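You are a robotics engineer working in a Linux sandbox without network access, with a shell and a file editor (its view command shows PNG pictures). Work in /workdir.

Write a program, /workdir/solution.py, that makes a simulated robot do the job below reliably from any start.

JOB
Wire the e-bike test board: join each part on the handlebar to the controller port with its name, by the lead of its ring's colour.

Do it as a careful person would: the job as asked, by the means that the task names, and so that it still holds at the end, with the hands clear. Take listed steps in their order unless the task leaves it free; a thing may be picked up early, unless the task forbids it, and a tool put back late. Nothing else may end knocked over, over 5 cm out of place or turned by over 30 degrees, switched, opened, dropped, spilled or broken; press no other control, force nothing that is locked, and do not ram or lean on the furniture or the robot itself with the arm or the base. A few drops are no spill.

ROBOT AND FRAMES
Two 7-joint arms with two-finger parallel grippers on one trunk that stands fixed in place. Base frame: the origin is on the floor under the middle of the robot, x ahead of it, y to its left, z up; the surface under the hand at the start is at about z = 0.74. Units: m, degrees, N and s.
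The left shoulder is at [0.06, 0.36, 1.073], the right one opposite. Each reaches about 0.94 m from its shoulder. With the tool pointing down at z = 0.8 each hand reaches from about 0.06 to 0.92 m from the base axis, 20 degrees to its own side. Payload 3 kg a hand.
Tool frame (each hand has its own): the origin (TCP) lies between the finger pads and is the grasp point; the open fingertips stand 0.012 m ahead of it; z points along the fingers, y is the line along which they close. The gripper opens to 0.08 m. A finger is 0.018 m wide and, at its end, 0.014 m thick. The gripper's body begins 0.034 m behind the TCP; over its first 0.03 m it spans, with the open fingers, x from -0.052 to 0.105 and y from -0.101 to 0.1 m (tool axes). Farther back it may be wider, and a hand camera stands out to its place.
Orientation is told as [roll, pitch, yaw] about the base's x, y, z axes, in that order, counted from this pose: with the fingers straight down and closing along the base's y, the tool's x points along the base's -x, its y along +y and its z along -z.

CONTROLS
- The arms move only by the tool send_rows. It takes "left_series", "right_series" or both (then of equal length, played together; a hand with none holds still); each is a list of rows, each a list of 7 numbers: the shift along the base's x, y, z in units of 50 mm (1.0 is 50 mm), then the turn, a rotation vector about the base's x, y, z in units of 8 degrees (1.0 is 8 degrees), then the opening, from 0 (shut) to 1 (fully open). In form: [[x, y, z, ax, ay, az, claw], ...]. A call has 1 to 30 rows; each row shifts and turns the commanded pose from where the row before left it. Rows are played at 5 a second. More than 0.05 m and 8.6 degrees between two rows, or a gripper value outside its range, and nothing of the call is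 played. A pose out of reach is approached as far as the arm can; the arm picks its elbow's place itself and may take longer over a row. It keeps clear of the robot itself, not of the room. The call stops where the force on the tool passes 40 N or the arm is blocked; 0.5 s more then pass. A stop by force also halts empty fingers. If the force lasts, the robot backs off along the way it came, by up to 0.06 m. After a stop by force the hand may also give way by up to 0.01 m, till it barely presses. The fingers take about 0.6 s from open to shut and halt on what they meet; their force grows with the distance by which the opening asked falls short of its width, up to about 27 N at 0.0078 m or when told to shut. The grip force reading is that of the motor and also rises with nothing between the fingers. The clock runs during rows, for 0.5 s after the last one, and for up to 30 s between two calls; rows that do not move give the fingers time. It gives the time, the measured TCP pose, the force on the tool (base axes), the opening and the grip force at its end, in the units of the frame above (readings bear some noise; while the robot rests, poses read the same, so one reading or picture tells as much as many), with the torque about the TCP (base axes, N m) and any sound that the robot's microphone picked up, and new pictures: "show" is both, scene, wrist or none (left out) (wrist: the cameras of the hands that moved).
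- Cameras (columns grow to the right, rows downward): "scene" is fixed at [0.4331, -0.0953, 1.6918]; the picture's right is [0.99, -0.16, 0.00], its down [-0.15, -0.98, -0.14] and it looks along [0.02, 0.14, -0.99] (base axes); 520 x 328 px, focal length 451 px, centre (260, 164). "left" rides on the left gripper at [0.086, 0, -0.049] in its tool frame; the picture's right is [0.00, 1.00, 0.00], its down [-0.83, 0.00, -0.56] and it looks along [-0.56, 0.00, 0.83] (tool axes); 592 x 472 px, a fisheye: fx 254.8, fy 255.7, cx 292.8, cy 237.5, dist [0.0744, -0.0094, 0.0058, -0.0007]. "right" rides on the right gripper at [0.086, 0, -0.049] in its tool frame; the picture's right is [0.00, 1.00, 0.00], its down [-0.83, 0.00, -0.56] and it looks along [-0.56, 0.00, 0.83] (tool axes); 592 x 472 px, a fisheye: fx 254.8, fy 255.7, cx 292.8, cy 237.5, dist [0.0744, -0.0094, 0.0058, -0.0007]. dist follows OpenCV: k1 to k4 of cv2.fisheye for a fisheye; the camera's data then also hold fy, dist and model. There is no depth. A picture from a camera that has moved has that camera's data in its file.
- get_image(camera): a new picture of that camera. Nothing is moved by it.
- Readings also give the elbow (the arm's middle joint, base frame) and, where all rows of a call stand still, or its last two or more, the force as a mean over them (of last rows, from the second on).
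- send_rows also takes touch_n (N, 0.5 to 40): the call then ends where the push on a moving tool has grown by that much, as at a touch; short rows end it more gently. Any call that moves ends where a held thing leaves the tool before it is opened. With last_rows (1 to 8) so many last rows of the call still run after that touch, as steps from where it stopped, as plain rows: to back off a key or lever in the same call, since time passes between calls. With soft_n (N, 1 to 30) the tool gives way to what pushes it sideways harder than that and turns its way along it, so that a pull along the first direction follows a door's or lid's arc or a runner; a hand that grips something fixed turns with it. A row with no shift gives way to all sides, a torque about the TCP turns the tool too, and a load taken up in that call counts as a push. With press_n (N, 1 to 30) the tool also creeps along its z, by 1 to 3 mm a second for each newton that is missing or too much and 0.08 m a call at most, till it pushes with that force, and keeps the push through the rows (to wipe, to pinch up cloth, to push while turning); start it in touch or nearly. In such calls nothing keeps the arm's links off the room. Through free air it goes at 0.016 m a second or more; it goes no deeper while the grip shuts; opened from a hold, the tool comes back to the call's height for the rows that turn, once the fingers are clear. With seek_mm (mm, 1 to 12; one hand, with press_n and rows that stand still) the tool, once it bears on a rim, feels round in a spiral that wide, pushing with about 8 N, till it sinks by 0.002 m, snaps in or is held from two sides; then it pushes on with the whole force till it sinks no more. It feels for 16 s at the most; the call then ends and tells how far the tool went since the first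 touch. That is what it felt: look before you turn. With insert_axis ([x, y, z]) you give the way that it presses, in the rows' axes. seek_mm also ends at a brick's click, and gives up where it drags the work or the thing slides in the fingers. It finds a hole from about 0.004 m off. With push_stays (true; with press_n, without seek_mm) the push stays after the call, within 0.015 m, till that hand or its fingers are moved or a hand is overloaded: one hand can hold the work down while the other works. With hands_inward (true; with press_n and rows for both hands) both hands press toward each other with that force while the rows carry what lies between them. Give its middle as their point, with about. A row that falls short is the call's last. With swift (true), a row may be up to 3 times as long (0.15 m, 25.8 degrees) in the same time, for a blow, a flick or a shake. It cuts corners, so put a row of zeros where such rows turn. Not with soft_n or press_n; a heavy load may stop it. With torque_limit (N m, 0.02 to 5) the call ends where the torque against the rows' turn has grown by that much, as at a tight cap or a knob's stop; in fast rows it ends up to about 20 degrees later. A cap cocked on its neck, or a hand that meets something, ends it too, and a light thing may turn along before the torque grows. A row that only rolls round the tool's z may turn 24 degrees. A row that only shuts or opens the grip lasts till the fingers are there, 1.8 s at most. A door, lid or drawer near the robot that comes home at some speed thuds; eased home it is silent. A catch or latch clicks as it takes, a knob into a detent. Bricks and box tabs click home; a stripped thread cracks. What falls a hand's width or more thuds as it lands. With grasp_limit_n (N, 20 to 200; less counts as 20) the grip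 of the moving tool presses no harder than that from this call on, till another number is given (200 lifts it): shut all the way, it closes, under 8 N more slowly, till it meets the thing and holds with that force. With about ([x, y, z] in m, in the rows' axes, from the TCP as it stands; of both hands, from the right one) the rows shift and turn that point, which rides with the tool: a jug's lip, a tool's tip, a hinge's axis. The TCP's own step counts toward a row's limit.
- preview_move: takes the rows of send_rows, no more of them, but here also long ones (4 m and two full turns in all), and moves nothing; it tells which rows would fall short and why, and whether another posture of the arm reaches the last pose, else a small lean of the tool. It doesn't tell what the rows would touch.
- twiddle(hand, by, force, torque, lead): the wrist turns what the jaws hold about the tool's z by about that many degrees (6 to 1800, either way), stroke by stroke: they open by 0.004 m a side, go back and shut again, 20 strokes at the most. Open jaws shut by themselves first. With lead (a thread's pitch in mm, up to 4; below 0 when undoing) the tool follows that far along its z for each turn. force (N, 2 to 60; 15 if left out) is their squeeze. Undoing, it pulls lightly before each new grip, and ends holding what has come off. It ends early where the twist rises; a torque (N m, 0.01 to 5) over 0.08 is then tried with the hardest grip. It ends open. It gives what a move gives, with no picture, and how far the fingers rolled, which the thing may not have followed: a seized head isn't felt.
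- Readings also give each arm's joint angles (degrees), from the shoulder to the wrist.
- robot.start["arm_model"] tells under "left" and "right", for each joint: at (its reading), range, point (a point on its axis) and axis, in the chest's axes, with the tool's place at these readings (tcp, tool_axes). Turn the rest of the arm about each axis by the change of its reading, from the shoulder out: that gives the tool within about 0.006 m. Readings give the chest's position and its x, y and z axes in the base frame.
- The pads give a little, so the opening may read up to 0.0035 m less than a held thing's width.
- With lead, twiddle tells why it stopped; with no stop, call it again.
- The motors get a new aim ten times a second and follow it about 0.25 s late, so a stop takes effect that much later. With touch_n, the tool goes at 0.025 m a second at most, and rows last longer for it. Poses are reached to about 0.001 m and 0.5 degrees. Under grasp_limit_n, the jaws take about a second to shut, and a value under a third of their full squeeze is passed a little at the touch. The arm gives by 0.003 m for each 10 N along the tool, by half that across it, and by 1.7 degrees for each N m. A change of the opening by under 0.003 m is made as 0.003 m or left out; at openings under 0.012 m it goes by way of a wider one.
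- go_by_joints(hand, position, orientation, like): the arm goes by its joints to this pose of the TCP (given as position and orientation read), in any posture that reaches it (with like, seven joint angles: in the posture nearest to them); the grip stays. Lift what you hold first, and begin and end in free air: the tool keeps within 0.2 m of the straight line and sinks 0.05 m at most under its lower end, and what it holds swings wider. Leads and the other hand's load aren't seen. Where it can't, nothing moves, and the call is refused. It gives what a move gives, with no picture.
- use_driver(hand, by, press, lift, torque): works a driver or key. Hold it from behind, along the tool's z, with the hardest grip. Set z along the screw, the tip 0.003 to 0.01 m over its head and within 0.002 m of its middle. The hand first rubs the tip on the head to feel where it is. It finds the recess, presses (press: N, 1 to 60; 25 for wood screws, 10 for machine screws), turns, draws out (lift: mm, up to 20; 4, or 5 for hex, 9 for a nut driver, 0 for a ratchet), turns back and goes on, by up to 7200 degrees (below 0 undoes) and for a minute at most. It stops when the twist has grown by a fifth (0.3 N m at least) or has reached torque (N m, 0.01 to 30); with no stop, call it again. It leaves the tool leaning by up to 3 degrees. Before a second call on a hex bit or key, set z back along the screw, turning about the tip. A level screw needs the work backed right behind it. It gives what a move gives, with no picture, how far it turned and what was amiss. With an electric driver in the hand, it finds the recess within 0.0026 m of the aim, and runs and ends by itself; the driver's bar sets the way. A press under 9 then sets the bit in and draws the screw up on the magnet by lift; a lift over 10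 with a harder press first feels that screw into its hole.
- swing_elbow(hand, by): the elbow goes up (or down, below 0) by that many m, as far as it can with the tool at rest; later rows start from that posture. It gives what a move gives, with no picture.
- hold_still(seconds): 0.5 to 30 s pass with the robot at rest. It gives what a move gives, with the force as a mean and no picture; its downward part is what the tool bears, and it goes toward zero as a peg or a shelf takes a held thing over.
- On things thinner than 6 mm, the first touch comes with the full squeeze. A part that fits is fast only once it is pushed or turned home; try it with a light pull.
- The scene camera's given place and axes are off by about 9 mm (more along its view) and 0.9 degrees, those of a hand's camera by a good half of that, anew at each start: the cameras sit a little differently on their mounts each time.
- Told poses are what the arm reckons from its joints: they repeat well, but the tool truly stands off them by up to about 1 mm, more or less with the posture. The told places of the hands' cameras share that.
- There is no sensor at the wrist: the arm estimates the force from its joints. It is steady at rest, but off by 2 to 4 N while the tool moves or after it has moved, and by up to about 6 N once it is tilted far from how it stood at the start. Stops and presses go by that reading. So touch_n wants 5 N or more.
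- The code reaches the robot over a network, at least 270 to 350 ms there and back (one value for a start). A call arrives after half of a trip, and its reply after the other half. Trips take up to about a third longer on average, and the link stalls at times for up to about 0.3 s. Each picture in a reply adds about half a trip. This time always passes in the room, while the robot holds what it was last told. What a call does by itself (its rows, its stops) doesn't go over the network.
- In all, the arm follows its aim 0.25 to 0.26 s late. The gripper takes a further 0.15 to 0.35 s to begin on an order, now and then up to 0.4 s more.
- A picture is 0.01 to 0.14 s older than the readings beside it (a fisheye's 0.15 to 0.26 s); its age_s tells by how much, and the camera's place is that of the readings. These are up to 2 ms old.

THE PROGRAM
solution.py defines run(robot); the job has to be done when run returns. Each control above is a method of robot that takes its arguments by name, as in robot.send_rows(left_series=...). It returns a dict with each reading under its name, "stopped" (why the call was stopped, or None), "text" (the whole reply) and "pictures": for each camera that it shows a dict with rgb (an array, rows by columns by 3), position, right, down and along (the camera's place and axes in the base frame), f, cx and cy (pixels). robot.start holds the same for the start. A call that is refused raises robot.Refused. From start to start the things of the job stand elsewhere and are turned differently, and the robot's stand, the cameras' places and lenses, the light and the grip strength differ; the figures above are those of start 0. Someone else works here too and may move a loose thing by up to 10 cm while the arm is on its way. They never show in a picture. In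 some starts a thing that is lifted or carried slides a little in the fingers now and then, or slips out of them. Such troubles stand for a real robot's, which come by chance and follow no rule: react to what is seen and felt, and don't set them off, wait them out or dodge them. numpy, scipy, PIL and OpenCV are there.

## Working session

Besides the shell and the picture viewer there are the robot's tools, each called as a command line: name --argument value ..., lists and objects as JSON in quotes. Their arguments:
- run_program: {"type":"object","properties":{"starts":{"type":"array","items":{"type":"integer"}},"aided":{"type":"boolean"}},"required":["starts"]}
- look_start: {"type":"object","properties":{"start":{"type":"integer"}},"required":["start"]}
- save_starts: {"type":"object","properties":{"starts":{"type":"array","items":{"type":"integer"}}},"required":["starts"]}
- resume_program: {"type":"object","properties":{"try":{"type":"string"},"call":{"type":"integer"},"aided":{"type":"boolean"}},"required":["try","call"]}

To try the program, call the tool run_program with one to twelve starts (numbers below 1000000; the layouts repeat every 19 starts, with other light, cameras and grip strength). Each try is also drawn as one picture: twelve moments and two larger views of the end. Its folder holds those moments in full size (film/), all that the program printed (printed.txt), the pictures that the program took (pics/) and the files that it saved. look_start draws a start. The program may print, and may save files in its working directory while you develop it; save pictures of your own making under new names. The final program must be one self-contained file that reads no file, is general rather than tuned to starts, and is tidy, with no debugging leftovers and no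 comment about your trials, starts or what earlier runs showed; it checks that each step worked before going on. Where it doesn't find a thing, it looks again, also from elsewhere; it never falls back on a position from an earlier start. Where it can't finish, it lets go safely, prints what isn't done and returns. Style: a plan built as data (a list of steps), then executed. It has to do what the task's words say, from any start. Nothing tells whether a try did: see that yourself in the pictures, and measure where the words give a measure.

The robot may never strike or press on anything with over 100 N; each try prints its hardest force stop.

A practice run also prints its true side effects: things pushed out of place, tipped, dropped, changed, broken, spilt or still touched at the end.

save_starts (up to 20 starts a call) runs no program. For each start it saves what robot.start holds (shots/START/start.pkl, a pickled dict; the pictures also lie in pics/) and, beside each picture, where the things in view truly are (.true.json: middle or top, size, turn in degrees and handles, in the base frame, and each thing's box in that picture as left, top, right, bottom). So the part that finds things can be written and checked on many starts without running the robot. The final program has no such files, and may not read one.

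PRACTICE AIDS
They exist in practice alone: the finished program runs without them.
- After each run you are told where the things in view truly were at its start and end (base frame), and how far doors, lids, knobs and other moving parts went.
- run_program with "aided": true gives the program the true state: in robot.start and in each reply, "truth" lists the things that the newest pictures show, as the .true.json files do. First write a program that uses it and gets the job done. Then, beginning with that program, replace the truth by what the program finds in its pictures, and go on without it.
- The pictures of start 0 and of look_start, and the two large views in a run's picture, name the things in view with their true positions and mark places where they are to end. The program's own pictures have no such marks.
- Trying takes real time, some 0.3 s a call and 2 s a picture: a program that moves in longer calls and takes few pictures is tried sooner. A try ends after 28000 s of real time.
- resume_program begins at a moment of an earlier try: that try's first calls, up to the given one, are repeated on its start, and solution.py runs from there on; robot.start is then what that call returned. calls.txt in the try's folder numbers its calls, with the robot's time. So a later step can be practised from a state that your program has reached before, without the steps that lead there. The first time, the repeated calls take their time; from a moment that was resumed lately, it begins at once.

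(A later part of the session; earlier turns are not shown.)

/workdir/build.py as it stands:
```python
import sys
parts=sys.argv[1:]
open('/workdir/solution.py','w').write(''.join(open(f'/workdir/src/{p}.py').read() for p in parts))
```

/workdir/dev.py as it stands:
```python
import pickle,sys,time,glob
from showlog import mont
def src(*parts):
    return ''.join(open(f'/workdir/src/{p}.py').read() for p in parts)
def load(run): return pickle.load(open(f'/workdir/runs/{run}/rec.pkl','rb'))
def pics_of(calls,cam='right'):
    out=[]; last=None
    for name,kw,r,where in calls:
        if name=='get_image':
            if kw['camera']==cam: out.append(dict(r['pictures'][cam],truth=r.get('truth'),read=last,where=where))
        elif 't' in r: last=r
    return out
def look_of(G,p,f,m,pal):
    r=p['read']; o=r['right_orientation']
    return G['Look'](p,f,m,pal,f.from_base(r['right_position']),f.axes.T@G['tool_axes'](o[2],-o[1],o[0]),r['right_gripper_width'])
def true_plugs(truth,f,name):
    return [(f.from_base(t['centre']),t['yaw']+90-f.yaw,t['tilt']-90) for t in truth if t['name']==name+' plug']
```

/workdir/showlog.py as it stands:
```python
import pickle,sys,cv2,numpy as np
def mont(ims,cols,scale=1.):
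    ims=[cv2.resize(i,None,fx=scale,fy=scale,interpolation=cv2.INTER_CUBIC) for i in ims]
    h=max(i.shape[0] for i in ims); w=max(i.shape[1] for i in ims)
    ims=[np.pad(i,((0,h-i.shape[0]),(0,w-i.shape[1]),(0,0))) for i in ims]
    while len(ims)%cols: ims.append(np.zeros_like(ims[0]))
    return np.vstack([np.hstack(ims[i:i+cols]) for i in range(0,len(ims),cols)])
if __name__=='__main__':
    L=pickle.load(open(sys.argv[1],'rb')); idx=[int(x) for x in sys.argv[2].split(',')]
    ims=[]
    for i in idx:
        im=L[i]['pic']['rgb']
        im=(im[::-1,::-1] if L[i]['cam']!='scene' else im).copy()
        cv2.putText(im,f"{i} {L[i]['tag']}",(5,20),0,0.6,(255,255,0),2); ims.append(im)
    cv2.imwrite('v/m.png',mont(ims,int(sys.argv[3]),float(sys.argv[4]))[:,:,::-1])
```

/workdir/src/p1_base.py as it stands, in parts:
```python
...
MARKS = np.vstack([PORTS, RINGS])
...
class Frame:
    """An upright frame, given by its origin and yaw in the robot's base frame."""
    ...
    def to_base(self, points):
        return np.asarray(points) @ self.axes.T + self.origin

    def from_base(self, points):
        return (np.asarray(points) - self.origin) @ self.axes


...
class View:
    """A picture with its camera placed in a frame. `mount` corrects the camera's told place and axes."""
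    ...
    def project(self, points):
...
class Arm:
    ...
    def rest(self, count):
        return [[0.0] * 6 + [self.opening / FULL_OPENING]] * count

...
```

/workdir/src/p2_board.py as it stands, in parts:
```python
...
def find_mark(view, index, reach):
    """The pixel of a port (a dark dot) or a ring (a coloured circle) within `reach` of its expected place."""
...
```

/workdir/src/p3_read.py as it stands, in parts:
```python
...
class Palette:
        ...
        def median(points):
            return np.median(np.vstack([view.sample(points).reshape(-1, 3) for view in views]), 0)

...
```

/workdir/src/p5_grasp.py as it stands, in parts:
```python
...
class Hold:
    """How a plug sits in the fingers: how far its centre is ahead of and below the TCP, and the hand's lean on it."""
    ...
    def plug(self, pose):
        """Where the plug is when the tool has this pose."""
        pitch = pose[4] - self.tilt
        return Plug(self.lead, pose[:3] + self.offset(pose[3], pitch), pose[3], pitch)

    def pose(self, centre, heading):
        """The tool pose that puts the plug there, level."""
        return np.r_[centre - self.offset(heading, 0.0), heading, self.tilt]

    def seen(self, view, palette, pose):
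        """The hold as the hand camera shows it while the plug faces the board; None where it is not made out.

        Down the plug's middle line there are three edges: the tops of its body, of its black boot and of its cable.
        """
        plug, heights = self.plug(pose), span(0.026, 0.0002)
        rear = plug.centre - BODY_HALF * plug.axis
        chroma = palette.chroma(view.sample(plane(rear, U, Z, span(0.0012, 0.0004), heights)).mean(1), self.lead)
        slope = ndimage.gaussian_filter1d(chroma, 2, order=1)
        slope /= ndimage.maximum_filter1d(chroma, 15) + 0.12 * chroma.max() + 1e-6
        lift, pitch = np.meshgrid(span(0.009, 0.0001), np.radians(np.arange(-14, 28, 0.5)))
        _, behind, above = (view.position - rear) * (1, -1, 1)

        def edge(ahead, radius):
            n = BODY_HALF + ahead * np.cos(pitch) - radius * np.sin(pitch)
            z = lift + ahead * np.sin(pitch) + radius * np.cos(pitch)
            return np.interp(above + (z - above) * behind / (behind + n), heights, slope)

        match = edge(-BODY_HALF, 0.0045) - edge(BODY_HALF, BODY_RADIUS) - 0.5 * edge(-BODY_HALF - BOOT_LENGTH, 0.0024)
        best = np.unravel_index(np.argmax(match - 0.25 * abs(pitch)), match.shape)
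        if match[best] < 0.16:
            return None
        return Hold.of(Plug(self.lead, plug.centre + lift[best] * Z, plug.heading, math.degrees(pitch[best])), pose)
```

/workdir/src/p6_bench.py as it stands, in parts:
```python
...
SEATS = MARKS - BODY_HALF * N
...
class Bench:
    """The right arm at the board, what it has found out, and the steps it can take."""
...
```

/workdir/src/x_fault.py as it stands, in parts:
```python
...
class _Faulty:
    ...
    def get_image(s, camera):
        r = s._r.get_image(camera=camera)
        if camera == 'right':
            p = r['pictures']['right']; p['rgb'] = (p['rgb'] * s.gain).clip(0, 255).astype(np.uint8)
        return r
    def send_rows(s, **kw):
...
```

```bash
cd /workdir && ls cset | tr '\n' ' '; cat > st10.py <<'E'
from dev import *
import numpy as np, os
G={}; exec(src('p1_base'),G)
np.set_printoptions(suppress=True,precision=2,linewidth=200)
o=[]
for run in sorted(os.listdir('runs')):
    if not any(run.startswith(p) for p in sys.argv[1:]): continue
    try: st,calls,notes=load(run)
    except Exception as e: continue
    sc=[n for n in notes if n[1]=='scene']
    if not sc: continue
    fr,m=sc[0][3],sc[0][4]
    k=((fr[0][:2]-(0.5717,0.0563))/0.035355).round(); t=np.r_[np.array((0.5717,0.0563))+k*0.035355,0.74]
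    e=(fr[0]-t)@G['Frame'](t,-45).axes*1e3; o.append(np.r_[e,fr[1]+45])
    print(run,e.round(1),round(fr[1]+45,2),(m[:3]*1e3).round(1),np.degrees(m[3:]).round(2))
o=np.array(o); print(len(o),o.mean(0).round(2),o.std(0).round(2))
E
python st10.py 057
```

```text
039_start102.pkl 039_start106.pkl 039_start109.pkl 039_start110.pkl 039_start111.pkl 039_start113.pkl 039_start98.pkl 039_start99.pkl 046_start200.pkl 046_start201.pkl 046_start202.pkl 046_start203.pkl 046_start204.pkl 046_start205.pkl 046_start206.pkl 046_start207.pkl 046_start208.pkl 046_start209.pkl 046_start210.pkl 046_start211.pkl 047_start212.pkl 047_start213.pkl 047_start214.pkl 047_start215.pkl 047_start216.pkl 047_start217.pkl 047_start218.pkl 047_start219.pkl 047_start221.pkl 047_start233.pkl 047_start234.pkl 047_start236.pkl 055_start218.pkl 055_start300.pkl 055_start303.pkl 055_start307.pkl 056_start303.pkl 056_start307.pkl 057_start320.pkl 057_start321.pkl 057_start322.pkl 057_start323.pkl 057_start324.pkl 057_start325.pkl 057_start327.pkl 057_start328.pkl 057_start329.pkl 057_start330.pkl 057_start320 [-1.   0.1 -0.4] 0.0 [ 5.5 -0.7 -5.1] [ 0.4  -0.31 -0.4 ]
057_start321 [ 1.   0.2 -0.4] 0.1 [  0.4   0.1 -13. ] [0.13 0.07 0.11]
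057_start322 [0.2 1.3 0. ] 0.1 [ 4.9 -1.2  1.9] [-0.76  0.02 -0.29]
057_start323 [-1.5 -1.3 -1.6] -0.18 [  7.   -2.4 -15.3] [ 0.16 -0.13 -0.5 ]
057_start324 [ 0.8  0.7 -0.3] -0.04 [ 2.6 -6.2 -3.2] [ 0.18  0.26 -0.69]
057_start325 [-0.1 -0.1 -0. ] 0.07 [ 4.  -2.8  5.2] [-0.53  0.37  0.08]
057_start327 [0.9 0.3 0. ] 0.08 [ 0.1  3.3 -5.8] [0.04 0.36 0.08]
057_start328 [-0.4 -0.7 -0.6] 0.14 [-0.7  8.  -3.6] [-0.29  0.29 -0.19]
057_start329 [ 0.9  0.  -0. ] 0.04 [  2.5   1.2 -11.7] [-0.07 -0.29  0.34]
057_start330 [ 0.2  0.8 -0.3] 0.01 [ 5.1 -5.3  1.7] [-0.46  0.45 -0.24]
10 [ 0.08  0.14 -0.36  0.03] [0.82 0.7  0.46 0.09]
```

```bash
cd /workdir && cat hd.py; cat t_hold3.py; cat showlog.py | head -30
```

```text
from tl import *
import glob
G={}; exec(src('p1_base','p2_board','p3_read','p4_leads','p5_grasp'),G)
def collect(runs):
    out=[]
    for run in runs:
        run=run.replace('runs/','')
        st,calls,notes=load(run)
        fr=[n for n in notes if n[1]=='scene']; f=G['Frame'](*fr[-1][3]); m=fr[-1][4]
        pics=[c[2]['pictures']['right'] for c in calls if c[0]=='get_image' and 'read_names' in c[3]]
        pal=G['Palette']([G['View'](p,f,m) for p in pics])
        lead=None
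        for n in notes:
            i,k=n[:2]
            if k=='step': lead=n[2][2]; sock=n[2][1][0] if n[2][1] else None
            if k=='hold':
                h,p=n[2:4]; c=calls[i-1][2]
                r=next(c2[2] for c2 in calls[:i][::-1] if 't' in c2[2])
                ts=true_plugs(c['truth'],f,names[lead]); t=min(ts,key=lambda t:np.linalg.norm(t[0]-p[:3]))
                out.append(dict(run=run,i=i,lead=lead,socket=sock,hold=h,pose=p,true=t,pic=dict(c['pictures']['right'],read=r,truth=c['truth']),frame=(f.origin,f.yaw),mount=m,pal=vars(pal)))
    return out
def look(d,G=G):
    pal=G['Palette'].__new__(G['Palette']); vars(pal).update(d['pal'])
    return look_of(G,d['pic'],G['Frame'](*d['frame']),d['mount'],pal)
if __name__=='__main__':
    D=collect(sorted(sum([glob.glob('runs/'+a+'_*') for a in sys.argv[1:]],[]))); pickle.dump(D,open('holds.pkl','wb')); print(len(D))
from hd import *
D=pickle.load(open('holds.pkl','rb'))
S=src('p1_base','p2_board','p3_read','p4_leads','p5_grasp')
for a,b in [(0,0),(0.004,0),(0.008,0),(0.004,15),(0.008,25),(0.012,40)]:
    H={}; exec(S.replace("best = np.unravel_index(match.argmax(), match.shape)",f"best = np.unravel_index((match-{a}*abs(np.degrees(pitch))-{b}*abs(lift)).argmax(), match.shape)"),H)
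    R=[]; none=0
    for d in D:
        pal=H['Palette'].__new__(H['Palette']); vars(pal).update(d['pal'])
        h=H['Hold'](**d['hold']).seen(H['View'](d['pic'],H['Frame'](*d['frame']),d['mount']),pal,d['pose']); t=d['true']
        if h is None: none+=1; continue
        P=h.plug(d['pose']); R.append((d['run'][-3:],d['i'],(P.centre[2]-t[0][2])*1e3,min(P.pitch-t[2],P.pitch+t[2],key=abs),t[2]))
    A=np.array([r[2:] for r in R]); print(a,b,'none',none,np.abs(A[:,:2]).mean(0).round(2),[(r[0],r[1],*[round(float(x)) for x in r[2:]]) for r in R if abs(r[2])>2.5 or abs(r[3])>4])
print(np.percentile(abs(A[:,2]),[50,90,99,100]))
import pickle,sys,cv2,numpy as np
def mont(ims,cols,scale=1.):
    ims=[cv2.resize(i,None,fx=scale,fy=scale,interpolation=cv2.INTER_CUBIC) for i in ims]
    h=max(i.shape[0] for i in ims); w=max(i.shape[1] for i in ims)
    ims=[np.pad(i,((0,h-i.shape[0]),(0,w-i.shape[1]),(0,0))) for i in ims]
    while len(ims)%cols: ims.append(np.zeros_like(ims[0]))
    return np.vstack([np.hstack(ims[i:i+cols]) for i in range(0,len(ims),cols)])
if __name__=='__main__':
    L=pickle.load(open(sys.argv[1],'rb')); idx=[int(x) for x in sys.argv[2].split(',')]
    ims=[]
    for i in idx:
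        im=L[i]['pic']['rgb']
        im=(im[::-1,::-1] if L[i]['cam']!='scene' else im).copy()
        cv2.putText(im,f"{i} {L[i]['tag']}",(5,20),0,0.6,(255,255,0),2); ims.append(im)
    cv2.imwrite('v/m.png',mont(ims,int(sys.argv[3]),float(sys.argv[4]))[:,:,::-1])
```

```bash
cd /workdir && time python hd.py 039 046 047 055 056 057 && cat > t_hold4.py <<'E'
from hd import *
import collections
D=pickle.load(open('holds.pkl','rb'))
S=src('p1_base','p2_board','p3_read','p4_leads','p5_grasp')
H={}; exec(S.replace("        if match[best] < 0.16:\n            return None\n","        global LAST; LAST=(match[best],chroma,slope)\n"),H)
R=[]
for k,d in enumerate(D):
    pal=H['Palette'].__new__(H['Palette']); vars(pal).update(d['pal'])
    h0=H['Hold'](**d['hold'])
    h=h0.seen(H['View'](d['pic'],H['Frame'](*d['frame']),d['mount']),pal,d['pose']); t=d['true']
    P=h.plug(d['pose']); P0=h0.plug(d['pose'])
    R.append((k,d['run'],d['i'],d['lead'],H['LAST'][0],(P.centre[2]-t[0][2])*1e3,min(P.pitch-t[2],P.pitch+t[2],key=abs),t[2],(P0.centre[2]-t[0][2])*1e3,(P0.centre[1]-t[0][1])*1e3))
by=collections.defaultdict(list)
for r in R: by[r[1]].append(r[4:])
for run,v in by.items():
    v=np.array(v); print(run,len(v),'match',np.percentile(v[:,0],[0,50]).round(2).tolist(),'unseen',(v[:,0]<0.16).sum(),'dz seen %.1f±%.1f'%(np.median(v[:,1]),v[:,1].std()),'dp %.1f±%.1f'%(np.median(v[:,2]),v[:,2].std()),'dz blind %.1f'%np.median(v[:,4]),'dn %.1f'%np.median(v[:,5]))
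print([ (r[0],r[1][-3:],r[2],r[3],*[round(float(x),2) for x in r[4:8]]) for r in R if r[4]<0.16])
E
python t_hold4.py
```

```text
520
039_start102 10 match [0.22, 0.24] unseen 0 dz seen -0.9±0.3 dp 0.0±0.4 dz blind -0.7 dn -0.0
039_start106 11 match [0.17, 0.22] unseen 0 dz seen -1.2±0.3 dp 0.5±0.5 dz blind -0.4 dn 2.1
039_start109 10 match [0.23, 0.24] unseen 0 dz seen 0.6±0.4 dp 0.0±0.4 dz blind 0.9 dn -0.2
039_start110 11 match [0.21, 0.22] unseen 0 dz seen 0.2±0.3 dp 0.0±0.5 dz blind 0.1 dn 0.6
039_start111 11 match [0.21, 0.24] unseen 0 dz seen 0.9±0.4 dp 0.5±0.4 dz blind 1.2 dn 0.2
039_start113 11 match [0.2, 0.23] unseen 0 dz seen 0.1±0.4 dp 0.0±0.5 dz blind 0.5 dn -0.1
039_start98 17 match [0.21, 0.23] unseen 0 dz seen -0.6±0.4 dp 0.0±0.3 dz blind -0.5 dn 0.0
039_start99 10 match [0.21, 0.24] unseen 0 dz seen -0.3±0.3 dp -0.2±0.4 dz blind 0.4 dn 1.6
046_start200 10 match [0.22, 0.24] unseen 0 dz seen -0.6±0.3 dp 0.0±0.6 dz blind -0.0 dn 0.2
046_start201 11 match [0.21, 0.24] unseen 0 dz seen -0.7±0.3 dp 0.0±0.4 dz blind -0.9 dn -1.1
046_start202 13 match [0.19, 0.24] unseen 0 dz seen -0.1±0.3 dp 0.0±0.4 dz blind 0.1 dn 0.2
046_start203 11 match [0.22, 0.23] unseen 0 dz seen -1.0±0.3 dp 0.0±0.4 dz blind -0.5 dn 1.0
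046_start204 10 match [0.21, 0.27] unseen 0 dz seen 0.7±0.4 dp 0.5±0.8 dz blind 0.8 dn 0.1
046_start205 10 match [0.22, 0.23] unseen 0 dz seen 0.5±0.3 dp 0.0±0.3 dz blind 0.6 dn -1.2
046_start206 10 match [0.21, 0.24] unseen 0 dz seen -0.5±0.4 dp 0.0±0.5 dz blind -0.5 dn -1.0
046_start207 10 match [0.2, 0.24] unseen 0 dz seen -0.7±0.3 dp 0.2±0.6 dz blind -0.4 dn 0.7
046_start208 10 match [0.19, 0.24] unseen 0 dz seen -0.2±0.2 dp 0.2±0.5 dz blind -0.1 dn 0.1
046_start209 10 match [0.22, 0.24] unseen 0 dz seen -0.3±0.3 dp 0.0±0.5 dz blind -0.3 dn -0.6
046_start210 11 match [0.21, 0.21] unseen 0 dz seen -0.5±0.4 dp 0.0±0.4 dz blind -0.2 dn -0.1
046_start211 10 match [0.22, 0.25] unseen 0 dz seen 0.2±0.4 dp 0.0±0.6 dz blind 0.1 dn -0.2
047_start212 11 match [0.19, 0.19] unseen 0 dz seen -1.2±0.3 dp -1.0±0.9 dz blind -0.8 dn -2.4
047_start213 10 match [0.22, 0.23] unseen 0 dz seen -0.5±0.2 dp 0.0±0.4 dz blind -0.5 dn -1.9
047_start214 11 match [0.2, 0.23] unseen 0 dz seen -0.3±0.3 dp 0.0±0.3 dz blind 0.1 dn 0.5
047_start215 10 match [0.2, 0.22] unseen 0 dz seen -0.5±0.3 dp 0.0±0.6 dz blind -1.0 dn -2.5
047_start216 10 match [0.22, 0.24] unseen 0 dz seen -0.3±0.4 dp -0.2±0.5 dz blind -0.4 dn -1.3
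047_start217 10 match [0.21, 0.23] unseen 0 dz seen -0.2±0.4 dp 0.0±0.4 dz blind -0.0 dn 0.4
047_start218 7 match [0.22, 0.24] unseen 0 dz seen -0.7±0.2 dp 0.0±0.3 dz blind -0.8 dn -0.5
047_start219 10 match [0.2, 0.22] unseen 0 dz seen 1.1±0.3 dp -0.2±0.6 dz blind 1.0 dn -0.5
047_start221 12 match [0.18, 0.2] unseen 0 dz seen -0.4±0.4 dp 0.0±0.7 dz blind -0.2 dn -2.3
047_start233 11 match [0.22, 0.25] unseen 0 dz seen -0.3±0.2 dp 0.0±0.4 dz blind 0.2 dn 0.1
047_start234 10 match [0.21, 0.23] unseen 0 dz seen -0.5±0.2 dp -0.2±0.7 dz blind -0.5 dn -1.4
047_start236 11 match [0.22, 0.25] unseen 0 dz seen -1.0±0.3 dp 0.0±0.4 dz blind -0.8 dn -0.2
055_start218 10 match [0.21, 0.24] unseen 0 dz seen -0.3±0.3 dp 0.0±0.7 dz blind 0.0 dn 0.5
055_start300 10 match [0.21, 0.24] unseen 0 dz seen 1.2±0.4 dp 0.5±0.6 dz blind 1.0 dn 0.4
055_start303 8 match [0.2, 0.24] unseen 0 dz seen -0.1±0.3 dp 0.2±0.7 dz blind 0.1 dn 0.3
055_start307 14 match [0.2, 0.24] unseen 0 dz seen -0.1±0.4 dp 0.0±0.5 dz blind 0.1 dn 1.3
056_start303 11 match [0.22, 0.25] unseen 0 dz seen -0.3±0.4 dp 0.0±0.8 dz blind 0.1 dn -0.2
056_start307 10 match [0.21, 0.22] unseen 0 dz seen 0.2±0.4 dp 0.0±0.4 dz blind 0.4 dn 0.6
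057_start320 11 match [0.19, 0.21] unseen 0 dz seen -0.7±0.3 dp -1.0±0.6 dz blind -0.5 dn -1.9
057_start321 11 match [0.19, 0.22] unseen 0 dz seen -0.3±0.6 dp 0.0±0.6 dz blind -0.2 dn 1.1
057_start322 10 match [0.2, 0.24] unseen 0 dz seen -0.2±0.4 dp 0.0±1.1 dz blind -0.0 dn -0.2
057_start323 18 match [0.12, 0.15] unseen 12 dz seen -2.4±0.6 dp -2.5±1.4 dz blind -1.8 dn -3.7
057_start324 10 match [0.22, 0.23] unseen 0 dz seen -0.5±0.3 dp 0.0±0.7 dz blind -0.4 dn -0.3
057_start325 10 match [0.21, 0.24] unseen 0 dz seen -0.7±0.2 dp 0.0±0.2 dz blind -0.2 dn -1.7
057_start327 13 match [0.18, 0.21] unseen 0 dz seen -0.1±0.2 dp 0.0±0.8 dz blind -0.0 dn -0.5
057_start328 11 match [0.2, 0.22] unseen 0 dz seen -1.0±0.3 dp 0.0±0.3 dz blind -0.7 dn -1.6
057_start329 11 match [0.19, 0.21] unseen 0 dz seen -0.4±0.4 dp 0.0±0.4 dz blind -0.3 dn -0.6
057_start330 12 match [0.22, 0.24] unseen 0 dz seen -0.5±0.3 dp -0.5±0.6 dz blind -0.5 dn -1.6
[(435, '323', 33, 2, 0.15, -2.38, -2.5, 3.0), (436, '323', 148, 3, 0.12, -3.22, -3.5, 4.0), (437, '323', 155, 3, 0.16, -3.64, -3.5, 7.0), (438, '323', 162, 3, 0.16, -3.1, -3.5, 6.0), (439, '323', 220, 1, 0.15, -1.94, -3.0, 3.0), (440, '323', 227, 1, 0.15, -2.42, -2.0, 6.0), (441, '323', 234, 1, 0.16, -2.37, -2.5, 7.0), (443, '323', 317, 3, 0.14, -1.28, -2.5, 1.0), (447, '323', 446, 0, 0.14, -2.39, 0.0, 0.0), (449, '323', 483, 4, 0.12, -2.25, -3.5, 4.0), (450, '323', 490, 4, 0.12, -3.15, -3.0, 6.0), (451, '323', 515, 4, 0.15, -1.68, 0.0, 0.0)]
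real	0m14.969s
user	0m10.941s
sys	0m3.232s
```

```bash
cd /workdir && cat > cal1.py <<'E'
from dev import *
import numpy as np, os, math
from scipy import optimize
G={}; exec(src('p1_base','p2_board'),G)
globals().update({k:G[k] for k in ('View','Frame','MARKS','find_mark')})
np.set_printoptions(suppress=True,precision=2,linewidth=200)
out={}
for run in sorted(os.listdir('runs')):
    if not any(run.startswith(p) for p in sys.argv[1:]): continue
    try: st,calls,notes=load(run)
    except Exception as e: continue
    sc=[n for n in notes if n[1]=='scene']
    if not sc: continue
    fr,m=sc[0][3],sc[0][4]; f=Frame(*fr)
    pics=[c[2]['pictures']['right'] for c in calls[:sc[0][0]] if c[0]=='get_image' and 'right' in c[2]['pictures']]
    k=((fr[0][:2]-(0.5717,0.0563))/0.035355).round(); t=np.r_[np.array((0.5717,0.0563))+k*0.035355,0.74]
    S=[]
    for p in pics:
        v=View(p,f,m); seen={i:find_mark(v,i,0.003) for i in range(10)}; seen={i:x for i,x in seen.items() if x is not None}
        if seen: S.append(({k:v for k,v in p.items() if k!='rgb'},list(seen),np.array(list(seen.values()))))
    out[run]=dict(S=S,fr=fr,m=m,t=t)
pickle.dump(out,open('cal.pkl','wb')); print(len(out))
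E
time python cal1.py 039 046 047 055 056 057
cat > cal2.py <<'E'
from dev import *
import numpy as np, os, math
from scipy import optimize
G={}; exec(src('p1_base','p2_board'),G)
globals().update({k:G[k] for k in ('View','Frame','MARKS','find_mark')})
np.set_printoptions(suppress=True,precision=2,linewidth=200)
C=pickle.load(open('cal.pkl','rb'))
def fit(d,extra):
    def misses(x):
        b=Frame(x[:3],math.degrees(x[3])); o=[]
        for p,idx,px in d['S']:
            q=dict(p,rgb=None)
            if extra: q['f']=p['f']*(1+x[10]); q['fy']=p['fy']*(1+x[10]); 
            if extra>1: q['cx']=p['cx']+x[11]*250; q['cy']=p['cy']+x[12]*250
            o.append(View(q,b,x[4:10]).project(MARKS[idx])-px)
        return np.vstack(o)
    x=np.r_[d['fr'][0],math.radians(d['fr'][1]),d['m'],0,0,0]
    r=optimize.least_squares(lambda x:np.r_[misses(x).ravel(),x[4:7]/0.02,x[7:10]/0.03,x[10:]/0.1],x,loss='cauchy',f_scale=0.5,x_scale=0.01)
    x=r.x; e=(x[:3]-d['t'])@Frame(d['t'],-45).axes*1e3
    return e,x,np.sqrt(np.median((misses(x)**2).sum(1))),len(misses(x))
E0=[];E1=[];E2=[]
for run,d in C.items():
    e0,x0,r0,n=fit(d,0); e1,x1,r1,_=fit(d,1); e2,x2,r2,_=fit(d,2); E0.append(e0); E1.append(e1); E2.append(e2)
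    print(run[-3:],n,e0.round(1),(x0[4:7]*1e3).round(1),round(r0,2),'|',e1.round(1),round(x1[10]*100,2),round(r1,2),'|',e2.round(1),(x2[4:7]*1e3).round(1),round(x2[10]*100,2),(x2[11:]*250).round(1),round(r2,2))
for E in (E0,E1,E2): print(np.mean(E,0),np.std(E,0))
E
time python cal2.py
```

```text
48
102 65 [ 1.3 -0.  -0.7] [-0.3  1.4 -7.9] 0.14 | [ 1.3 -0.  -0.7] 0.01 0.14 | [ 1.3 -0.  -0.8] [-0.3  1.3 -7.9] -0.01 [-0.1 -0.4] 0.15
106 67 [ 2.7 -0.1 -0.3] [-4.7  2.  -2.6] 0.23 | [ 2.7 -0.2 -0.5] 0.21 0.22 | [ 2.6 -0.2 -0.5] [-4.9  1.7 -3.1] 0.18 [-1.  -0.2] 0.2
109 67 [0.5 1.3 0.8] [0.9 3.2 1.6] 0.25 | [0.5 1.3 0.8] 0.02 0.24 | [0.3 1.2 0.5] [0.8 2.9 1.7] -0.07 [-3.  -0.7] 0.23
110 64 [1.1 1.2 0.4] [-4.9  0.9 -8.8] 0.2 | [1.1 1.3 0.5] -0.13 0.2 | [1.1 1.3 0.4] [-4.9  0.9 -8.4] -0.15 [ 0.1 -0.7] 0.19
111 66 [0.6 1.3 1.1] [-2.7 -2.5  2.2] 0.3 | [0.6 1.3 1. ] 0.16 0.29 | [0.5 1.2 0.9] [-2.9 -2.8  2. ] 0.09 [-2.2 -0.7] 0.28
113 66 [0.8 0.9 0.3] [-7.3 -0.3  3.8] 0.19 | [0.9 0.9 0.1] 0.28 0.18 | [ 0.7  0.8 -0. ] [-7.6 -0.7  3.3] 0.2 [-2.8 -0.7] 0.15
t98 66 [ 0.4 -0.1 -0.3] [ 0.7 -0.4  0.3] 0.19 | [ 0.5 -0.2 -0.4] 0.25 0.19 | [ 0.4 -0.2 -0.6] [ 0.5 -0.9 -0.2] 0.19 [-1.4 -1.1] 0.17
t99 66 [2.1 1.1 0.5] [-5.6 -1.   1.4] 0.21 | [2.1 1.1 0.5] 0.04 0.21 | [1.9 1.1 0.4] [-5.7 -1.2  1.5] -0.03 [-1.5 -0.7] 0.18
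200 64 [-0.1  0.1 -0.1] [-5.   2.4 -6.2] 0.18 | [ 0.  -0.  -0.4] 0.37 0.17 | [-0.1 -0.  -0.6] [-5.3  1.8 -7. ] 0.33 [-0.9 -0.9] 0.15
201 63 [-0.4 -0.7 -0.5] [1.2 5.5 7.4] 0.17 | [-0.4 -0.8 -0.7] 0.22 0.19 | [-0.5 -0.8 -0.8] [0.9 5.1 6.9] 0.2 [-1.9 -0.3] 0.17
202 67 [ 1.3  0.3 -0. ] [-0.5 -2.3 -0.1] 0.18 | [ 1.3  0.3 -0.1] 0.13 0.17 | [ 1.2  0.2 -0.2] [-0.7 -2.6 -0.3] 0.09 [-1.9 -0.4] 0.17
203 67 [ 2.   0.1 -0.3] [-3.7 -0.  -1.6] 0.2 | [ 2.   0.1 -0.3] 0.1 0.18 | [ 2.3  0.1 -0.5] [-3.7 -0.3 -1.8] 0.1 [ 1.9 -0.9] 0.19
204 68 [1.1 0.5 0.7] [ 0.6 -3.8 10.5] 0.22 | [1.1 0.5 0.7] 0.16 0.2 | [0.9 0.4 0.6] [ 0.3 -4.  10.5] 0.01 [-3.4 -0.6] 0.18
205 67 [-0.5  0.6  0.6] [ 0.5 -1.6 -5.1] 0.2 | [-0.5  0.6  0.6] -0.02 0.2 | [-0.8  0.5  0.4] [ 0.4 -1.7 -4.9] -0.09 [-3.4 -0.5] 0.19
206 66 [ 0.1  0.6 -0.4] [ 3.8 -4.2 -2.4] 0.32 | [ 0.1  0.5 -0.4] 0.09 0.32 | [ 0.   0.5 -0.7] [ 3.6 -4.7 -2.6] 0.08 [-1.3 -1.2] 0.28
207 66 [ 3.2  0.1 -0.1] [-3.2  0.7 11. ] 0.21 | [ 3.3  0.  -0.3] 0.28 0.22 | [ 3.3  0.  -0.4] [-3.4  0.2 10.4] 0.24 [-0.6 -0.9] 0.21
208 65 [1.5 0.1 0.1] [ 5.2 -2.5  1.4] 0.22 | [ 1.5 -0.  -0.1] 0.22 0.23 | [ 1.4 -0.  -0.2] [ 5.1 -3.   1. ] 0.2 [-0.7 -0.8] 0.23
209 64 [0.4 1.  0.1] [-0.5  3.3 -1.2] 0.19 | [ 0.4  0.9 -0. ] 0.19 0.17 | [ 0.5  0.9 -0.1] [-0.6  3.  -1.7] 0.2 [ 0.2 -0.3] 0.17
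210 63 [ 0.7  0.1 -0.1] [ -1.9   0.8 -11.6] 0.16 | [ 0.8  0.1 -0.2] 0.18 0.15 | [ 0.6  0.1 -0.2] [ -2.    0.5 -12. ] 0.14 [-2.  -0.5] 0.14
211 66 [0.3 1.  0.3] [-6.4 -0.2  4.1] 0.16 | [0.3 1.  0.3] -0.02 0.16 | [0.3 1.  0.1] [-6.5 -0.4  4.2] -0.03 [-1.  -0.6] 0.15
212 66 [-1.1  0.8 -0.7] [6.8 1.9 3.8] 0.19 | [-1.   0.7 -0.8] 0.24 0.19 | [-1.1  0.7 -0.9] [6.7 1.6 3.2] 0.23 [-0.5 -0.2] 0.18
213 63 [-0.2 -0.5 -0.1] [1.4 5.5 5.6] 0.17 | [-0.2 -0.5 -0.2] 0.21 0.16 | [-0.2 -0.5 -0.3] [1.3 5.1 5. ] 0.21 [ 0.2 -0.5] 0.16
214 66 [2.1 0.2 0.1] [ -3.4   1.2 -10.2] 0.16 | [ 2.2  0.2 -0. ] 0.1 0.16 | [ 2.2  0.2 -0.1] [ -3.4   1.  -10.5] 0.11 [ 0.6 -0.4] 0.16
215 65 [-1.6 -0.4 -0.5] [-1.7 -0.3 14.3] 0.22 | [-1.5 -0.4 -0.5] 0.05 0.22 | [-1.6 -0.4 -0.8] [-1.8 -0.7 14.4] 0.01 [-1.1 -1.2] 0.22
216 65 [ 0.2  0.3 -0.5] [-0.2  0.7 -4.6] 0.23 | [ 0.2  0.2 -0.7] 0.17 0.24 | [ 0.2  0.2 -0.8] [-0.3  0.3 -4.9] 0.12 [-0.8 -0.8] 0.22
217 67 [2.  0.6 0.3] [-0.2  0.2 -6.7] 0.2 | [2.  0.5 0.1] 0.19 0.19 | [1.9 0.5 0.1] [-0.2 -0.1 -7.1] 0.15 [-1.4 -0.1] 0.16
218 66 [ 1.4 -0.1 -0.4] [ 0.5  1.7 -7.6] 0.17 | [ 1.4 -0.1 -0.4] 0.01 0.17 | [ 1.5 -0.1 -0.5] [ 0.5  1.6 -7.6] 0.02 [ 0.7 -0.4] 0.15
219 66 [1.6 0.8 1.1] [  0.4   1.2 -10.7] 0.25 | [1.7 0.8 1.1] 0.14 0.26 | [1.5 0.8 0.9] [  0.4   0.9 -10.9] 0.09 [-1.  -0.2] 0.25
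221 65 [-1.3 -0.2 -0.3] [ 0.8 -2.1 -0.2] 0.22 | [-1.4 -0.3 -0.5] 0.27 0.2 | [-1.4 -0.3 -0.7] [ 0.8 -2.8 -0.8] 0.27 [-0.1 -1.1] 0.21
233 61 [ 1.5  0.  -0.1] [-2.1  7.8  1.9] 0.25 | [ 1.5 -0.1 -0.3] 0.34 0.21 | [ 1.4 -0.1 -0.3] [-2.5  7.5  1.1] 0.27 [-2.3 -0.4] 0.22
234 67 [-0.   0.3 -0.7] [ 1.8 -1.5 -0.3] 0.18 | [-0.   0.3 -0.7] 0.09 0.18 | [ 0.   0.3 -0.9] [ 1.8 -1.8 -0.4] 0.08 [-0.2 -1. ] 0.19
236 67 [ 1.6  0.1 -0.7] [3.7 0.3 1.2] 0.24 | [ 1.6 -0.  -0.9] 0.22 0.24 | [ 1.6  0.  -0.9] [3.7 0.1 0.6] 0.23 [ 1. -0.] 0.21
218 67 [1.9 0.  0.2] [-0.1  2.  -7.7] 0.17 | [1.9 0.  0.2] 0.04 0.17 | [1.9 0.  0.1] [-0.1  1.9 -7.8] 0.03 [-0.3 -0.4] 0.17
300 66 [1.2 1.5 0.9] [ 0.6 -2.6  3.6] 0.22 | [1.1 1.5 0.9] -0.05 0.23 | [1.1 1.5 0.9] [ 0.5 -2.6  3.8] -0.07 [-0.7 -0.4] 0.23
303 63 [0.7 0.  0.1] [-1.3  4.8 -4.7] 0.24 | [0.7 0.  0.1] 0.06 0.24 | [ 0.6  0.  -0. ] [-1.5  4.6 -4.6] 0.01 [-1.5 -0.8] 0.22
307 66 [2.2 1.3 0.1] [-1.7 -8.4 -0.8] 0.23 | [2.1 1.4 0.3] -0.19 0.24 | [2.  1.3 0.1] [-1.7 -8.4 -0.2] -0.24 [-1.1 -1. ] 0.2
303 62 [ 0.4 -0.1 -0.1] [-0.9  4.6 -4.7] 0.16 | [ 0.5 -0.2 -0.2] 0.2 0.15 | [ 0.4 -0.2 -0.2] [-1.   4.4 -5.1] 0.16 [-1.7 -0.1] 0.13
307 69 [1.6 1.4 0.4] [-1.8 -8.5 -0.4] 0.21 | [1.6 1.4 0.4] -0.01 0.21 | [1.4 1.3 0.1] [-2.  -8.7 -0.1] -0.1 [-2.4 -1.2] 0.19
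320 67 [-1.   0.1 -0.4] [ 5.5 -0.7 -5.1] 0.16 | [-1.  -0.1 -0.6] 0.32 0.12 | [-0.9 -0.1 -0.8] [ 5.4 -1.3 -5.9] 0.31 [ 0.1 -0.8] 0.12
321 64 [ 1.   0.3 -0.4] [  0.4   0.1 -13. ] 0.27 | [ 0.9  0.4 -0.2] -0.24 0.24 | [ 1.   0.4 -0.4] [  0.5   0.1 -12.3] -0.22 [ 0.4 -1. ] 0.21
322 67 [0.2 1.3 0. ] [ 4.9 -1.2  1.9] 0.25 | [ 0.2  1.3 -0.1] 0.14 0.24 | [-0.   1.2 -0.2] [ 4.7 -1.4  1.7] 0.08 [-3.  -0.3] 0.21
323 66 [-1.5 -1.3 -1.6] [  7.   -2.4 -15.3] 0.31 | [-1.3 -1.5 -2.1] 0.51 0.26 | [-1.4 -1.5 -2. ] [  6.6  -3.  -16.5] 0.49 [-0.7  0.2] 0.27
324 66 [ 0.8  0.7 -0.3] [ 2.6 -6.2 -3.2] 0.11 | [ 0.8  0.7 -0.4] 0.06 0.11 | [ 0.9  0.7 -0.5] [ 2.6 -6.4 -3.4] 0.07 [ 0.5 -0.4] 0.1
325 67 [-0.1 -0.1 -0. ] [ 4.  -2.8  5.2] 0.3 | [-0.1 -0.2 -0.2] 0.31 0.3 | [-0.2 -0.2 -0.3] [ 3.7 -3.2  4.5] 0.27 [-2.1 -0.3] 0.24
327 65 [0.9 0.3 0. ] [ 0.1  3.3 -5.8] 0.18 | [ 0.9  0.2 -0.2] 0.26 0.16 | [ 0.8  0.2 -0.2] [-0.1  2.9 -6.4] 0.22 [-1.4 -0.4] 0.17
328 59 [-0.4 -0.7 -0.6] [-0.7  8.  -3.6] 0.22 | [-0.4 -0.8 -0.7] 0.26 0.26 | [-0.6 -0.7 -0.9] [-0.9  7.6 -4.1] 0.2 [-2.2 -1. ] 0.22
329 63 [ 0.8  0.  -0.1] [  2.6   1.2 -11.7] 0.21 | [ 0.9 -0.  -0.1] 0.12 0.21 | [ 0.7 -0.  -0.3] [  2.4   0.9 -11.9] 0.08 [-2.3 -0.7] 0.16
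330 65 [ 0.2  0.8 -0.3] [ 5.1 -5.3  1.7] 0.15 | [ 0.2  0.7 -0.5] 0.25 0.13 | [ 0.   0.7 -0.6] [ 5.  -5.8  1.2] 0.2 [-1.5 -0.7] 0.13
[ 0.7   0.35 -0.05] [1.08 0.61 0.51]
[ 0.72  0.31 -0.15] [1.06 0.64 0.56]
[ 0.66  0.29 -0.26] [1.08 0.63 0.55]
real	0m11.837s
user	0m9.902s
sys	0m1.518s

real	0m5.999s
user	0m5.904s
sys	0m0.088s
```

```bash
cd /workdir && python tl.py 057_start323 1 146 167 | cut -c1-190; cat > q.py <<'E'
from dev import *
st,calls,notes=load(sys.argv[1])
for i in map(int,sys.argv[2:]):
    n,kw,r,w=calls[i]; print(i,{k:v for k,v in kw.items() if 'series' not in k}); print('\n'.join(l for l in r['text'].split('\n') if not l.startswith(('left','chest'))))
E
python q.py 057_start323 149 150
```

```text
    #146 t372 play/send (3,-45,64,90,20,0) F(-1,1,1) w11.8  
#147 t372 plug_in (2,) blue
    #147 right (255,-127,11,-3,-10) (2,-35,59,90,4)
  #148 hold (6.3,9.0,p-0) unseen true (-0.9,9.8,5.8) p4
    #148 t374 play/send (3,-37,46,90,20,0) F(-2,-0,1) w11.8  
    #149 t377 play/push/push_home (3,-27,47,90,20,0) F(-1,-9,4) w11.8  
  t5.9    #150 t379 play/push/push_home (3,-25,45,90,19,0) F(-2,-22,3) w11.8  
  #151 seek 2 end-want (0.7,-3.2,-3.2) NO 2s
    #151 t381 play/send (3,-34,47,90,20,0) F(-1,3,-0) w11.8  
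    #152 t382 play/send (3,-34,47,90,20,0) F(-1,3,-0) w11.8  
    #153 t384 play/send (2,-46,66,90,20,-0) F(-1,1,0) w11.8  
    #154 right (255,-127,11,-3,-10) (2,-37,60,90,7)
  #155 hold (6.3,9.0,p-0) unseen true (0.3,8.8,6.3) p7
    #155 t387 play/send (2,-37,48,90,20,-0) F(-1,-0,1) w11.6  
    #156 t390 play/push/push_home (2,-26,47,90,19,-0) F(-2,-9,1) w11.8  
  t4.4    #157 t392 play/push/push_home (2,-24,46,90,19,-0) F(-0,-27,3) w11.8  
  #158 seek 2 end-want (0.1,-2.4,-1.8) NO 2s
    #158 t394 play/send (2,-32,48,90,20,0) F(-1,2,-1) w11.8  
    #159 t395 play/send (2,-32,48,90,20,0) F(-1,2,-1) w11.8  
    #160 t397 play/send (3,-45,66,90,20,0) F(-1,0,0) w11.8  
    #161 right (255,-127,11,-3,-9) (2,-37,59,90,6)
  #162 hold (6.3,9.0,p0) unseen true (-0.5,8.5,7.3) p6
    #162 t400 play/send (2,-37,48,90,20,0) F(-0,1,1) w11.8  
    #163 t402 play/push/push_home (2,-26,47,90,20,0) F(1,-9,-0) w12.0  
  t4.1    #164 t404 play/push/push_home (3,-23,47,90,19,0) F(-1,-29,3) w12.0  
  #165 seek 2 end-want (0.5,-1.8,-1.4) NO 2s
    #165 t406 play/send (2,-31,48,90,20,0) F(-0,2,1) w12.0  
    #166 t408 play/send (2,-31,48,90,20,0) F(-0,2,1) w12.0  
    #167 t409 play/send (3,-45,66,90,20,0) F(-0,2,-2) w12.0  
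149 {'press_n': 10, 'insert_axis': [0.7093075336258196, 0.7048991578528496, 0.0]}
t: 377.1
right_position: [0.5521, 0.0352, 0.7849]
right_orientation: [0.1, -19.6, 45.0]
right_ft_force: [-7.5, -5.7, 3.5]
right_mean force: [-5.15, -3.91, 2.77]
right_torque: [0.09, -0.24, 0.12]
right_gripper_width: 0.0118
right_gripper_force: 28.3
right_joint angles: [24.3, 38.5, 10.7, 119.0, -27.5, 4.4, 13.6]
right_elbow: [0.2911, -0.239, 1.2699]
right joints allow a turn about the tool's z of: [170.0, -250.0]
150 {'press_n': 24, 'insert_axis': [0.7093075336258196, 0.7048991578528496, 0.0]}
t: 379.2
right_position: [0.5541, 0.037, 0.7831]
right_orientation: [0.1, -18.9, 45.0]
right_ft_force: [-17.1, -14.6, 3.1]
right_mean force: [-15.36, -12.51, 4.19]
right_torque: [-0.27, -0.07, 0.08]
right_gripper_width: 0.0118
right_gripper_force: 28.1
right_joint angles: [24.0, 39.0, 11.2, 118.0, -27.2, 5.8, 13.2]
right_elbow: [0.2928, -0.2389, 1.268]
right joints allow a turn about the tool's z of: [170.0, -250.0]
```

```bash
cd /workdir && grep -l soft_n src/*.py src_bak*/*.py *.py 2>/dev/null; cat src/x_ins.py; cat xb.sh; cat src/x_cfg.py src/x_fault.py
```

```text
def note(*a): pass
def run(robot):
    b = Bench(robot); arm = b.arm; f = arm.frame = Frame((0.57165, 0.05588, 0.73953), -45.0); arm.opening = 0.0
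    hold = Hold(0, 0.0059, 0.0085, 20.0); socket = 1
    axis = (f.axes @ N).tolist()
    home = hold.pose(SEATS[socket] + (0.001, 0, 0.002), FACING)
    def go(tag, rows, **kw):
        arm.reply = robot.send_rows(right_series=rows, **kw)
        print(tag, ((arm.pose - home)[:3] * 1e3).round(1), arm.pose[3:].round(1), np.round(np.array(arm.reply['right_ft_force']) @ f.axes), [l[:150] for l in arm.reply['text'].split('\n') if not l.startswith(('left', 'right_', 'chest', 'right joints'))])
    arm.move(shifted(home, -0.014 * N), speed=0.03)
    go('rest', arm.rest(2))
    go('p10', arm.rest(10), press_n=10, insert_axis=axis)
    go('p24', arm.rest(6), press_n=24, insert_axis=axis)
    go('rest', arm.rest(2))
    arm.opening = 0.02
    go('open', arm.rest(3))
    go('rest', arm.rest(2))
python build.py "$@" && sed -i 's/model = robot.start\["arm_model"\]\[side\]/model = {"point": [[0.06, -0.36, 0]]}/' solution.py

GAIN, DROPS = 0, 3


_plain_run = run
class _Faulty:
    """dev only: brightens the right camera and/or opens the fingers now and then while a plug is carried"""
    def __init__(s, robot):
        s._r = robot; s.start = robot.start; s.Refused = robot.Refused
        s.rng = np.random.default_rng(int(abs(robot.start['right_position'][0]) * 1e4)); s.left = DROPS
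        s.gain = max(1.0, GAIN / np.median(robot.start['pictures']['right']['rgb'][94:377, 148:444, 1]))
    def __getattr__(s, name): return getattr(s._r, name)
    def get_image(s, camera):
        r = s._r.get_image(camera=camera)
        if camera == 'right':
            p = r['pictures']['right']; p['rgb'] = (p['rgb'] * s.gain).clip(0, 255).astype(np.uint8)
        return r
    def send_rows(s, **kw):
        import inspect
        where = [fr.function for fr in inspect.stack(0)[1:8]]; rows = kw.get('right_series')
        if rows and 'carry' in where and rows[0][6] == 0 and len(rows) > 3 and s.left and s.rng.random() < 0.05:
            s.left -= 1; k = s.rng.integers(1, len(rows) - 1)
            s._r.send_rows(right_series=rows[:k]); r = s._r.send_rows(right_series=[[0] * 6 + [0.25]] * 5)
            print('DROP', where[where.index('carry') + 1], 't', round(r['t']), round(r['right_position'][2] - 0.74, 2))
            r = s._r.send_rows(right_series=[[0] * 6 + [0.0]] * 4); r['stopped'] = 'the held thing left the tool'
            return r
        return s._r.send_rows(**kw)
def run(robot): _plain_run(_Faulty(robot))
```

```bash
cd /workdir && ls runs | tail -12; grep -nE "^ *(15[0-9]|16[0-5])[^0-9]" runs/057_start323/calls.txt | cut -c1-160; python - <<'E'
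from dev import *
st,calls,notes=load('057_start323')
sc=[n for n in notes if n[1]=='scene']; print(sc[0][3],sc[0][4])
print([ (n[0],n[2],n[3],n[4]) for n in notes if n[1]=='seek'][:3])
print([ (n[0],n[2]) for n in notes if n[1]=='hold'][:3])
E
```

```text
056_start303
056_start307
057_start320
057_start321
057_start322
057_start323
057_start324
057_start325
057_start327
057_start328
057_start329
057_start330
150:150 377.1 s send_rows
151:151 379.2 s send_rows
152:152 381.1 s send_rows
153:153 382.3 s send_rows
154:154 384.2 s send_rows
155:155 384.5 s get_image
156:156 386.9 s send_rows
157:157 389.8 s send_rows
158:158 391.9 s send_rows
159:159 393.7 s send_rows
160:160 395.0 s send_rows
161:161 396.8 s send_rows
162:162 397.1 s get_image
163:163 399.6 s send_rows
164:164 402.4 s send_rows
165:165 404.5 s send_rows
(array([0.5696981 , 0.05646561, 0.73839543]), -45.17860225787088) [ 0.00699341 -0.00241418 -0.0152936   0.00272072 -0.00233039 -0.00868291]
[(36, 4, array([ 8.00000000e-02, -1.96495943e-02,  4.90045723e-02,  9.00000000e+01,
        2.01000000e+01]), array([ 8.21375490e-02, -2.08608931e-02,  4.79045723e-02,  8.98786023e+01,
        1.95000000e+01])), (151, 2, array([ 2.13754898e-03, -2.15507571e-02,  4.79045723e-02,  9.00000000e+01,
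        1.99000000e+01]), array([ 2.81201537e-03, -2.47851403e-02,  4.47045723e-02,  9.01786023e+01,
        1.89000000e+01])), (158, 2, array([ 2.13754898e-03, -2.15507571e-02,  4.79045723e-02,  9.00000000e+01,
        1.99000000e+01]), array([ 2.24368766e-03, -2.39383797e-02,  4.61045723e-02,  8.97786023e+01,
        1.87000000e+01]))]
[(33, {'lead': 2, 'ahead': np.float64(0.005649594313524145), 'below': np.float64(0.009004572250512828), 'tilt': np.float64(20.1)}), (148, {'lead': 3, 'ahead': np.float64(0.00633945836954922), 'below': np.float64(0.009004572250512828), 'tilt': np.float64(19.9)}), (155, {'lead': 3, 'ahead': np.float64(0.00633945836954922), 'below': np.float64(0.009004572250512828), 'tilt': np.float64(19.9)})]
```

```bash
cd /workdir && cat > src/x_rock.py <<'E'

def note(*a): pass
def run(robot):
    b = Bench(robot); arm = b.arm; f = arm.frame = Frame((0.5696981, 0.05646561, 0.73839543), -45.1786); arm.opening = 0.0
    hold = Hold(3, 0.00634, 0.0090, 19.9); socket = 2
    axis = (f.axes @ N).tolist()
    home = np.array([0.0021375, -0.02155, 0.0479, 90, 19.9])
    def go(tag, rows, **kw):
        try: arm.reply = robot.send_rows(right_series=rows, **kw)
        except robot.Refused as e: print(tag, 'refused', e); return
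        print(tag, ((arm.pose - home)[:3] * 1e3).round(1), arm.pose[3:].round(1), np.round(np.array(arm.reply['right_ft_force']) @ f.axes), [l[:150] for l in arm.reply['text'].split('\n') if not l.startswith(('left', 'right_', 'chest', 'right joints'))])
    def truth():
        r = robot.get_image(camera='right')
        print([((f.from_base(t['centre']) - SEATS[socket]).round(4) * 1e3, round(t['tilt'] - 90, 1)) for t in r['truth'] if t['name'] == 'blue plug'])
    truth()
    about = (f.to_base(MARKS[socket]) - f.to_base(arm.pose[:3])).tolist()
    def turn(deg, n): return [[0, 0, 0, *(f.axes @ U * deg / n / 8), 0.0]] * n
    go('rock', turn(-5, 5) + arm.rest(2), press_n=24, insert_axis=axis, about=about)
    truth()
    go('rock', turn(5, 5) + arm.rest(2), press_n=24, insert_axis=axis, about=about)
    truth()
E
sh xb.sh p1_base p2_board p3_read p4_leads p5_grasp p6_bench x_rock
```

```text
(no output)
```

resume_program --try "057_start323" --call 151 --aided true

```text
start 323: the program ran to its end; ended at 385 s after 5 calls; force stops 0; side effects: eb blue lead b is still touched; picture: runs/058_start323/film.png
truly, at the start (base frame, m): orange lead middle [0.502, -0.077, 0.743]; orange plug middle [0.378, 0.05, 0.746], turned 44.0 degrees; orange plug middle [0.626, -0.204, 0.746], turned -136.0 degrees; yellow lead middle [0.543, 0.039, 0.743]; yellow plug middle [0.42, 0.168, 0.746], turned 43.0 degrees; yellow plug middle [0.665, -0.09, 0.746], turned -137.0 degrees; green lead middle [0.43, -0.043, 0.743]; green plug middle [0.314, 0.092, 0.746], turned 40.0 degrees; green plug middle [0.545, -0.178, 0.746], turned -140.0 degrees; blue lead middle [0.475, -0.013, 0.743]; blue plug middle [0.349, 0.113, 0.746], turned 45.0 degrees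; blue plug middle [0.601, -0.138, 0.746], turned -135.0 degrees; red lead middle [0.545, -0.037, 0.743]; red plug middle [0.416, 0.086, 0.746], turned 47.0 degrees; red plug middle [0.674, -0.159, 0.746], turned -133.0 degrees
truly, at the end (base frame, m): orange lead middle [0.671, -0.223, 0.745]; orange plug middle [0.782, -0.355, 0.747], turned 50.0 degrees; orange plug middle [0.6, -0.062, 0.747], turned -163.0 degrees; yellow lead middle [0.543, 0.04, 0.743]; yellow plug middle [0.421, 0.169, 0.747], turned 43.0 degrees; yellow plug middle [0.665, -0.089, 0.747], turned -137.0 degrees; green lead middle [0.575, -0.087, 0.769]; green plug middle [0.577, -0.005, 0.755], turned 56.0 degrees; green plug middle [0.619, -0.01, 0.779], turned -44.0 degrees; blue lead middle [0.546, -0.097, 0.749]; blue plug middle [0.661, -0.21, 0.75], turned -114.0 degrees; blue plug middle [0.56, 0.044, 0.777], turned -44.0 degrees; red lead middle [0.545, -0.037, 0.743]; red plug middle [0.416, 0.086, 0.747], turned 47.0 degrees; red plug middle [0.674, -0.159, 0.747], turned -133.0 degrees
[(array([ 255.5, -112.6,  -29.4]), -10), (array([ 2.7, -2.4, -1.4]), 8)]
rock [ 0.2 -0.6 -1.8] [90.2 13.9] [ -1. -22.   1.] ['t: 382.0']
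[(array([ 255.5, -112.6,  -29.4]), -10), (array([ 2. , -1.7, -0.4]), 5)]
rock [ 0.2  1.3 -3.6] [90.1 19. ] [ -4. -23.   4.] ['t: 384.7']
[(array([ 253.4, -109.1,  -28.4]), -4), (array([ 2. , -1.7, -1.4]), 9)]
```

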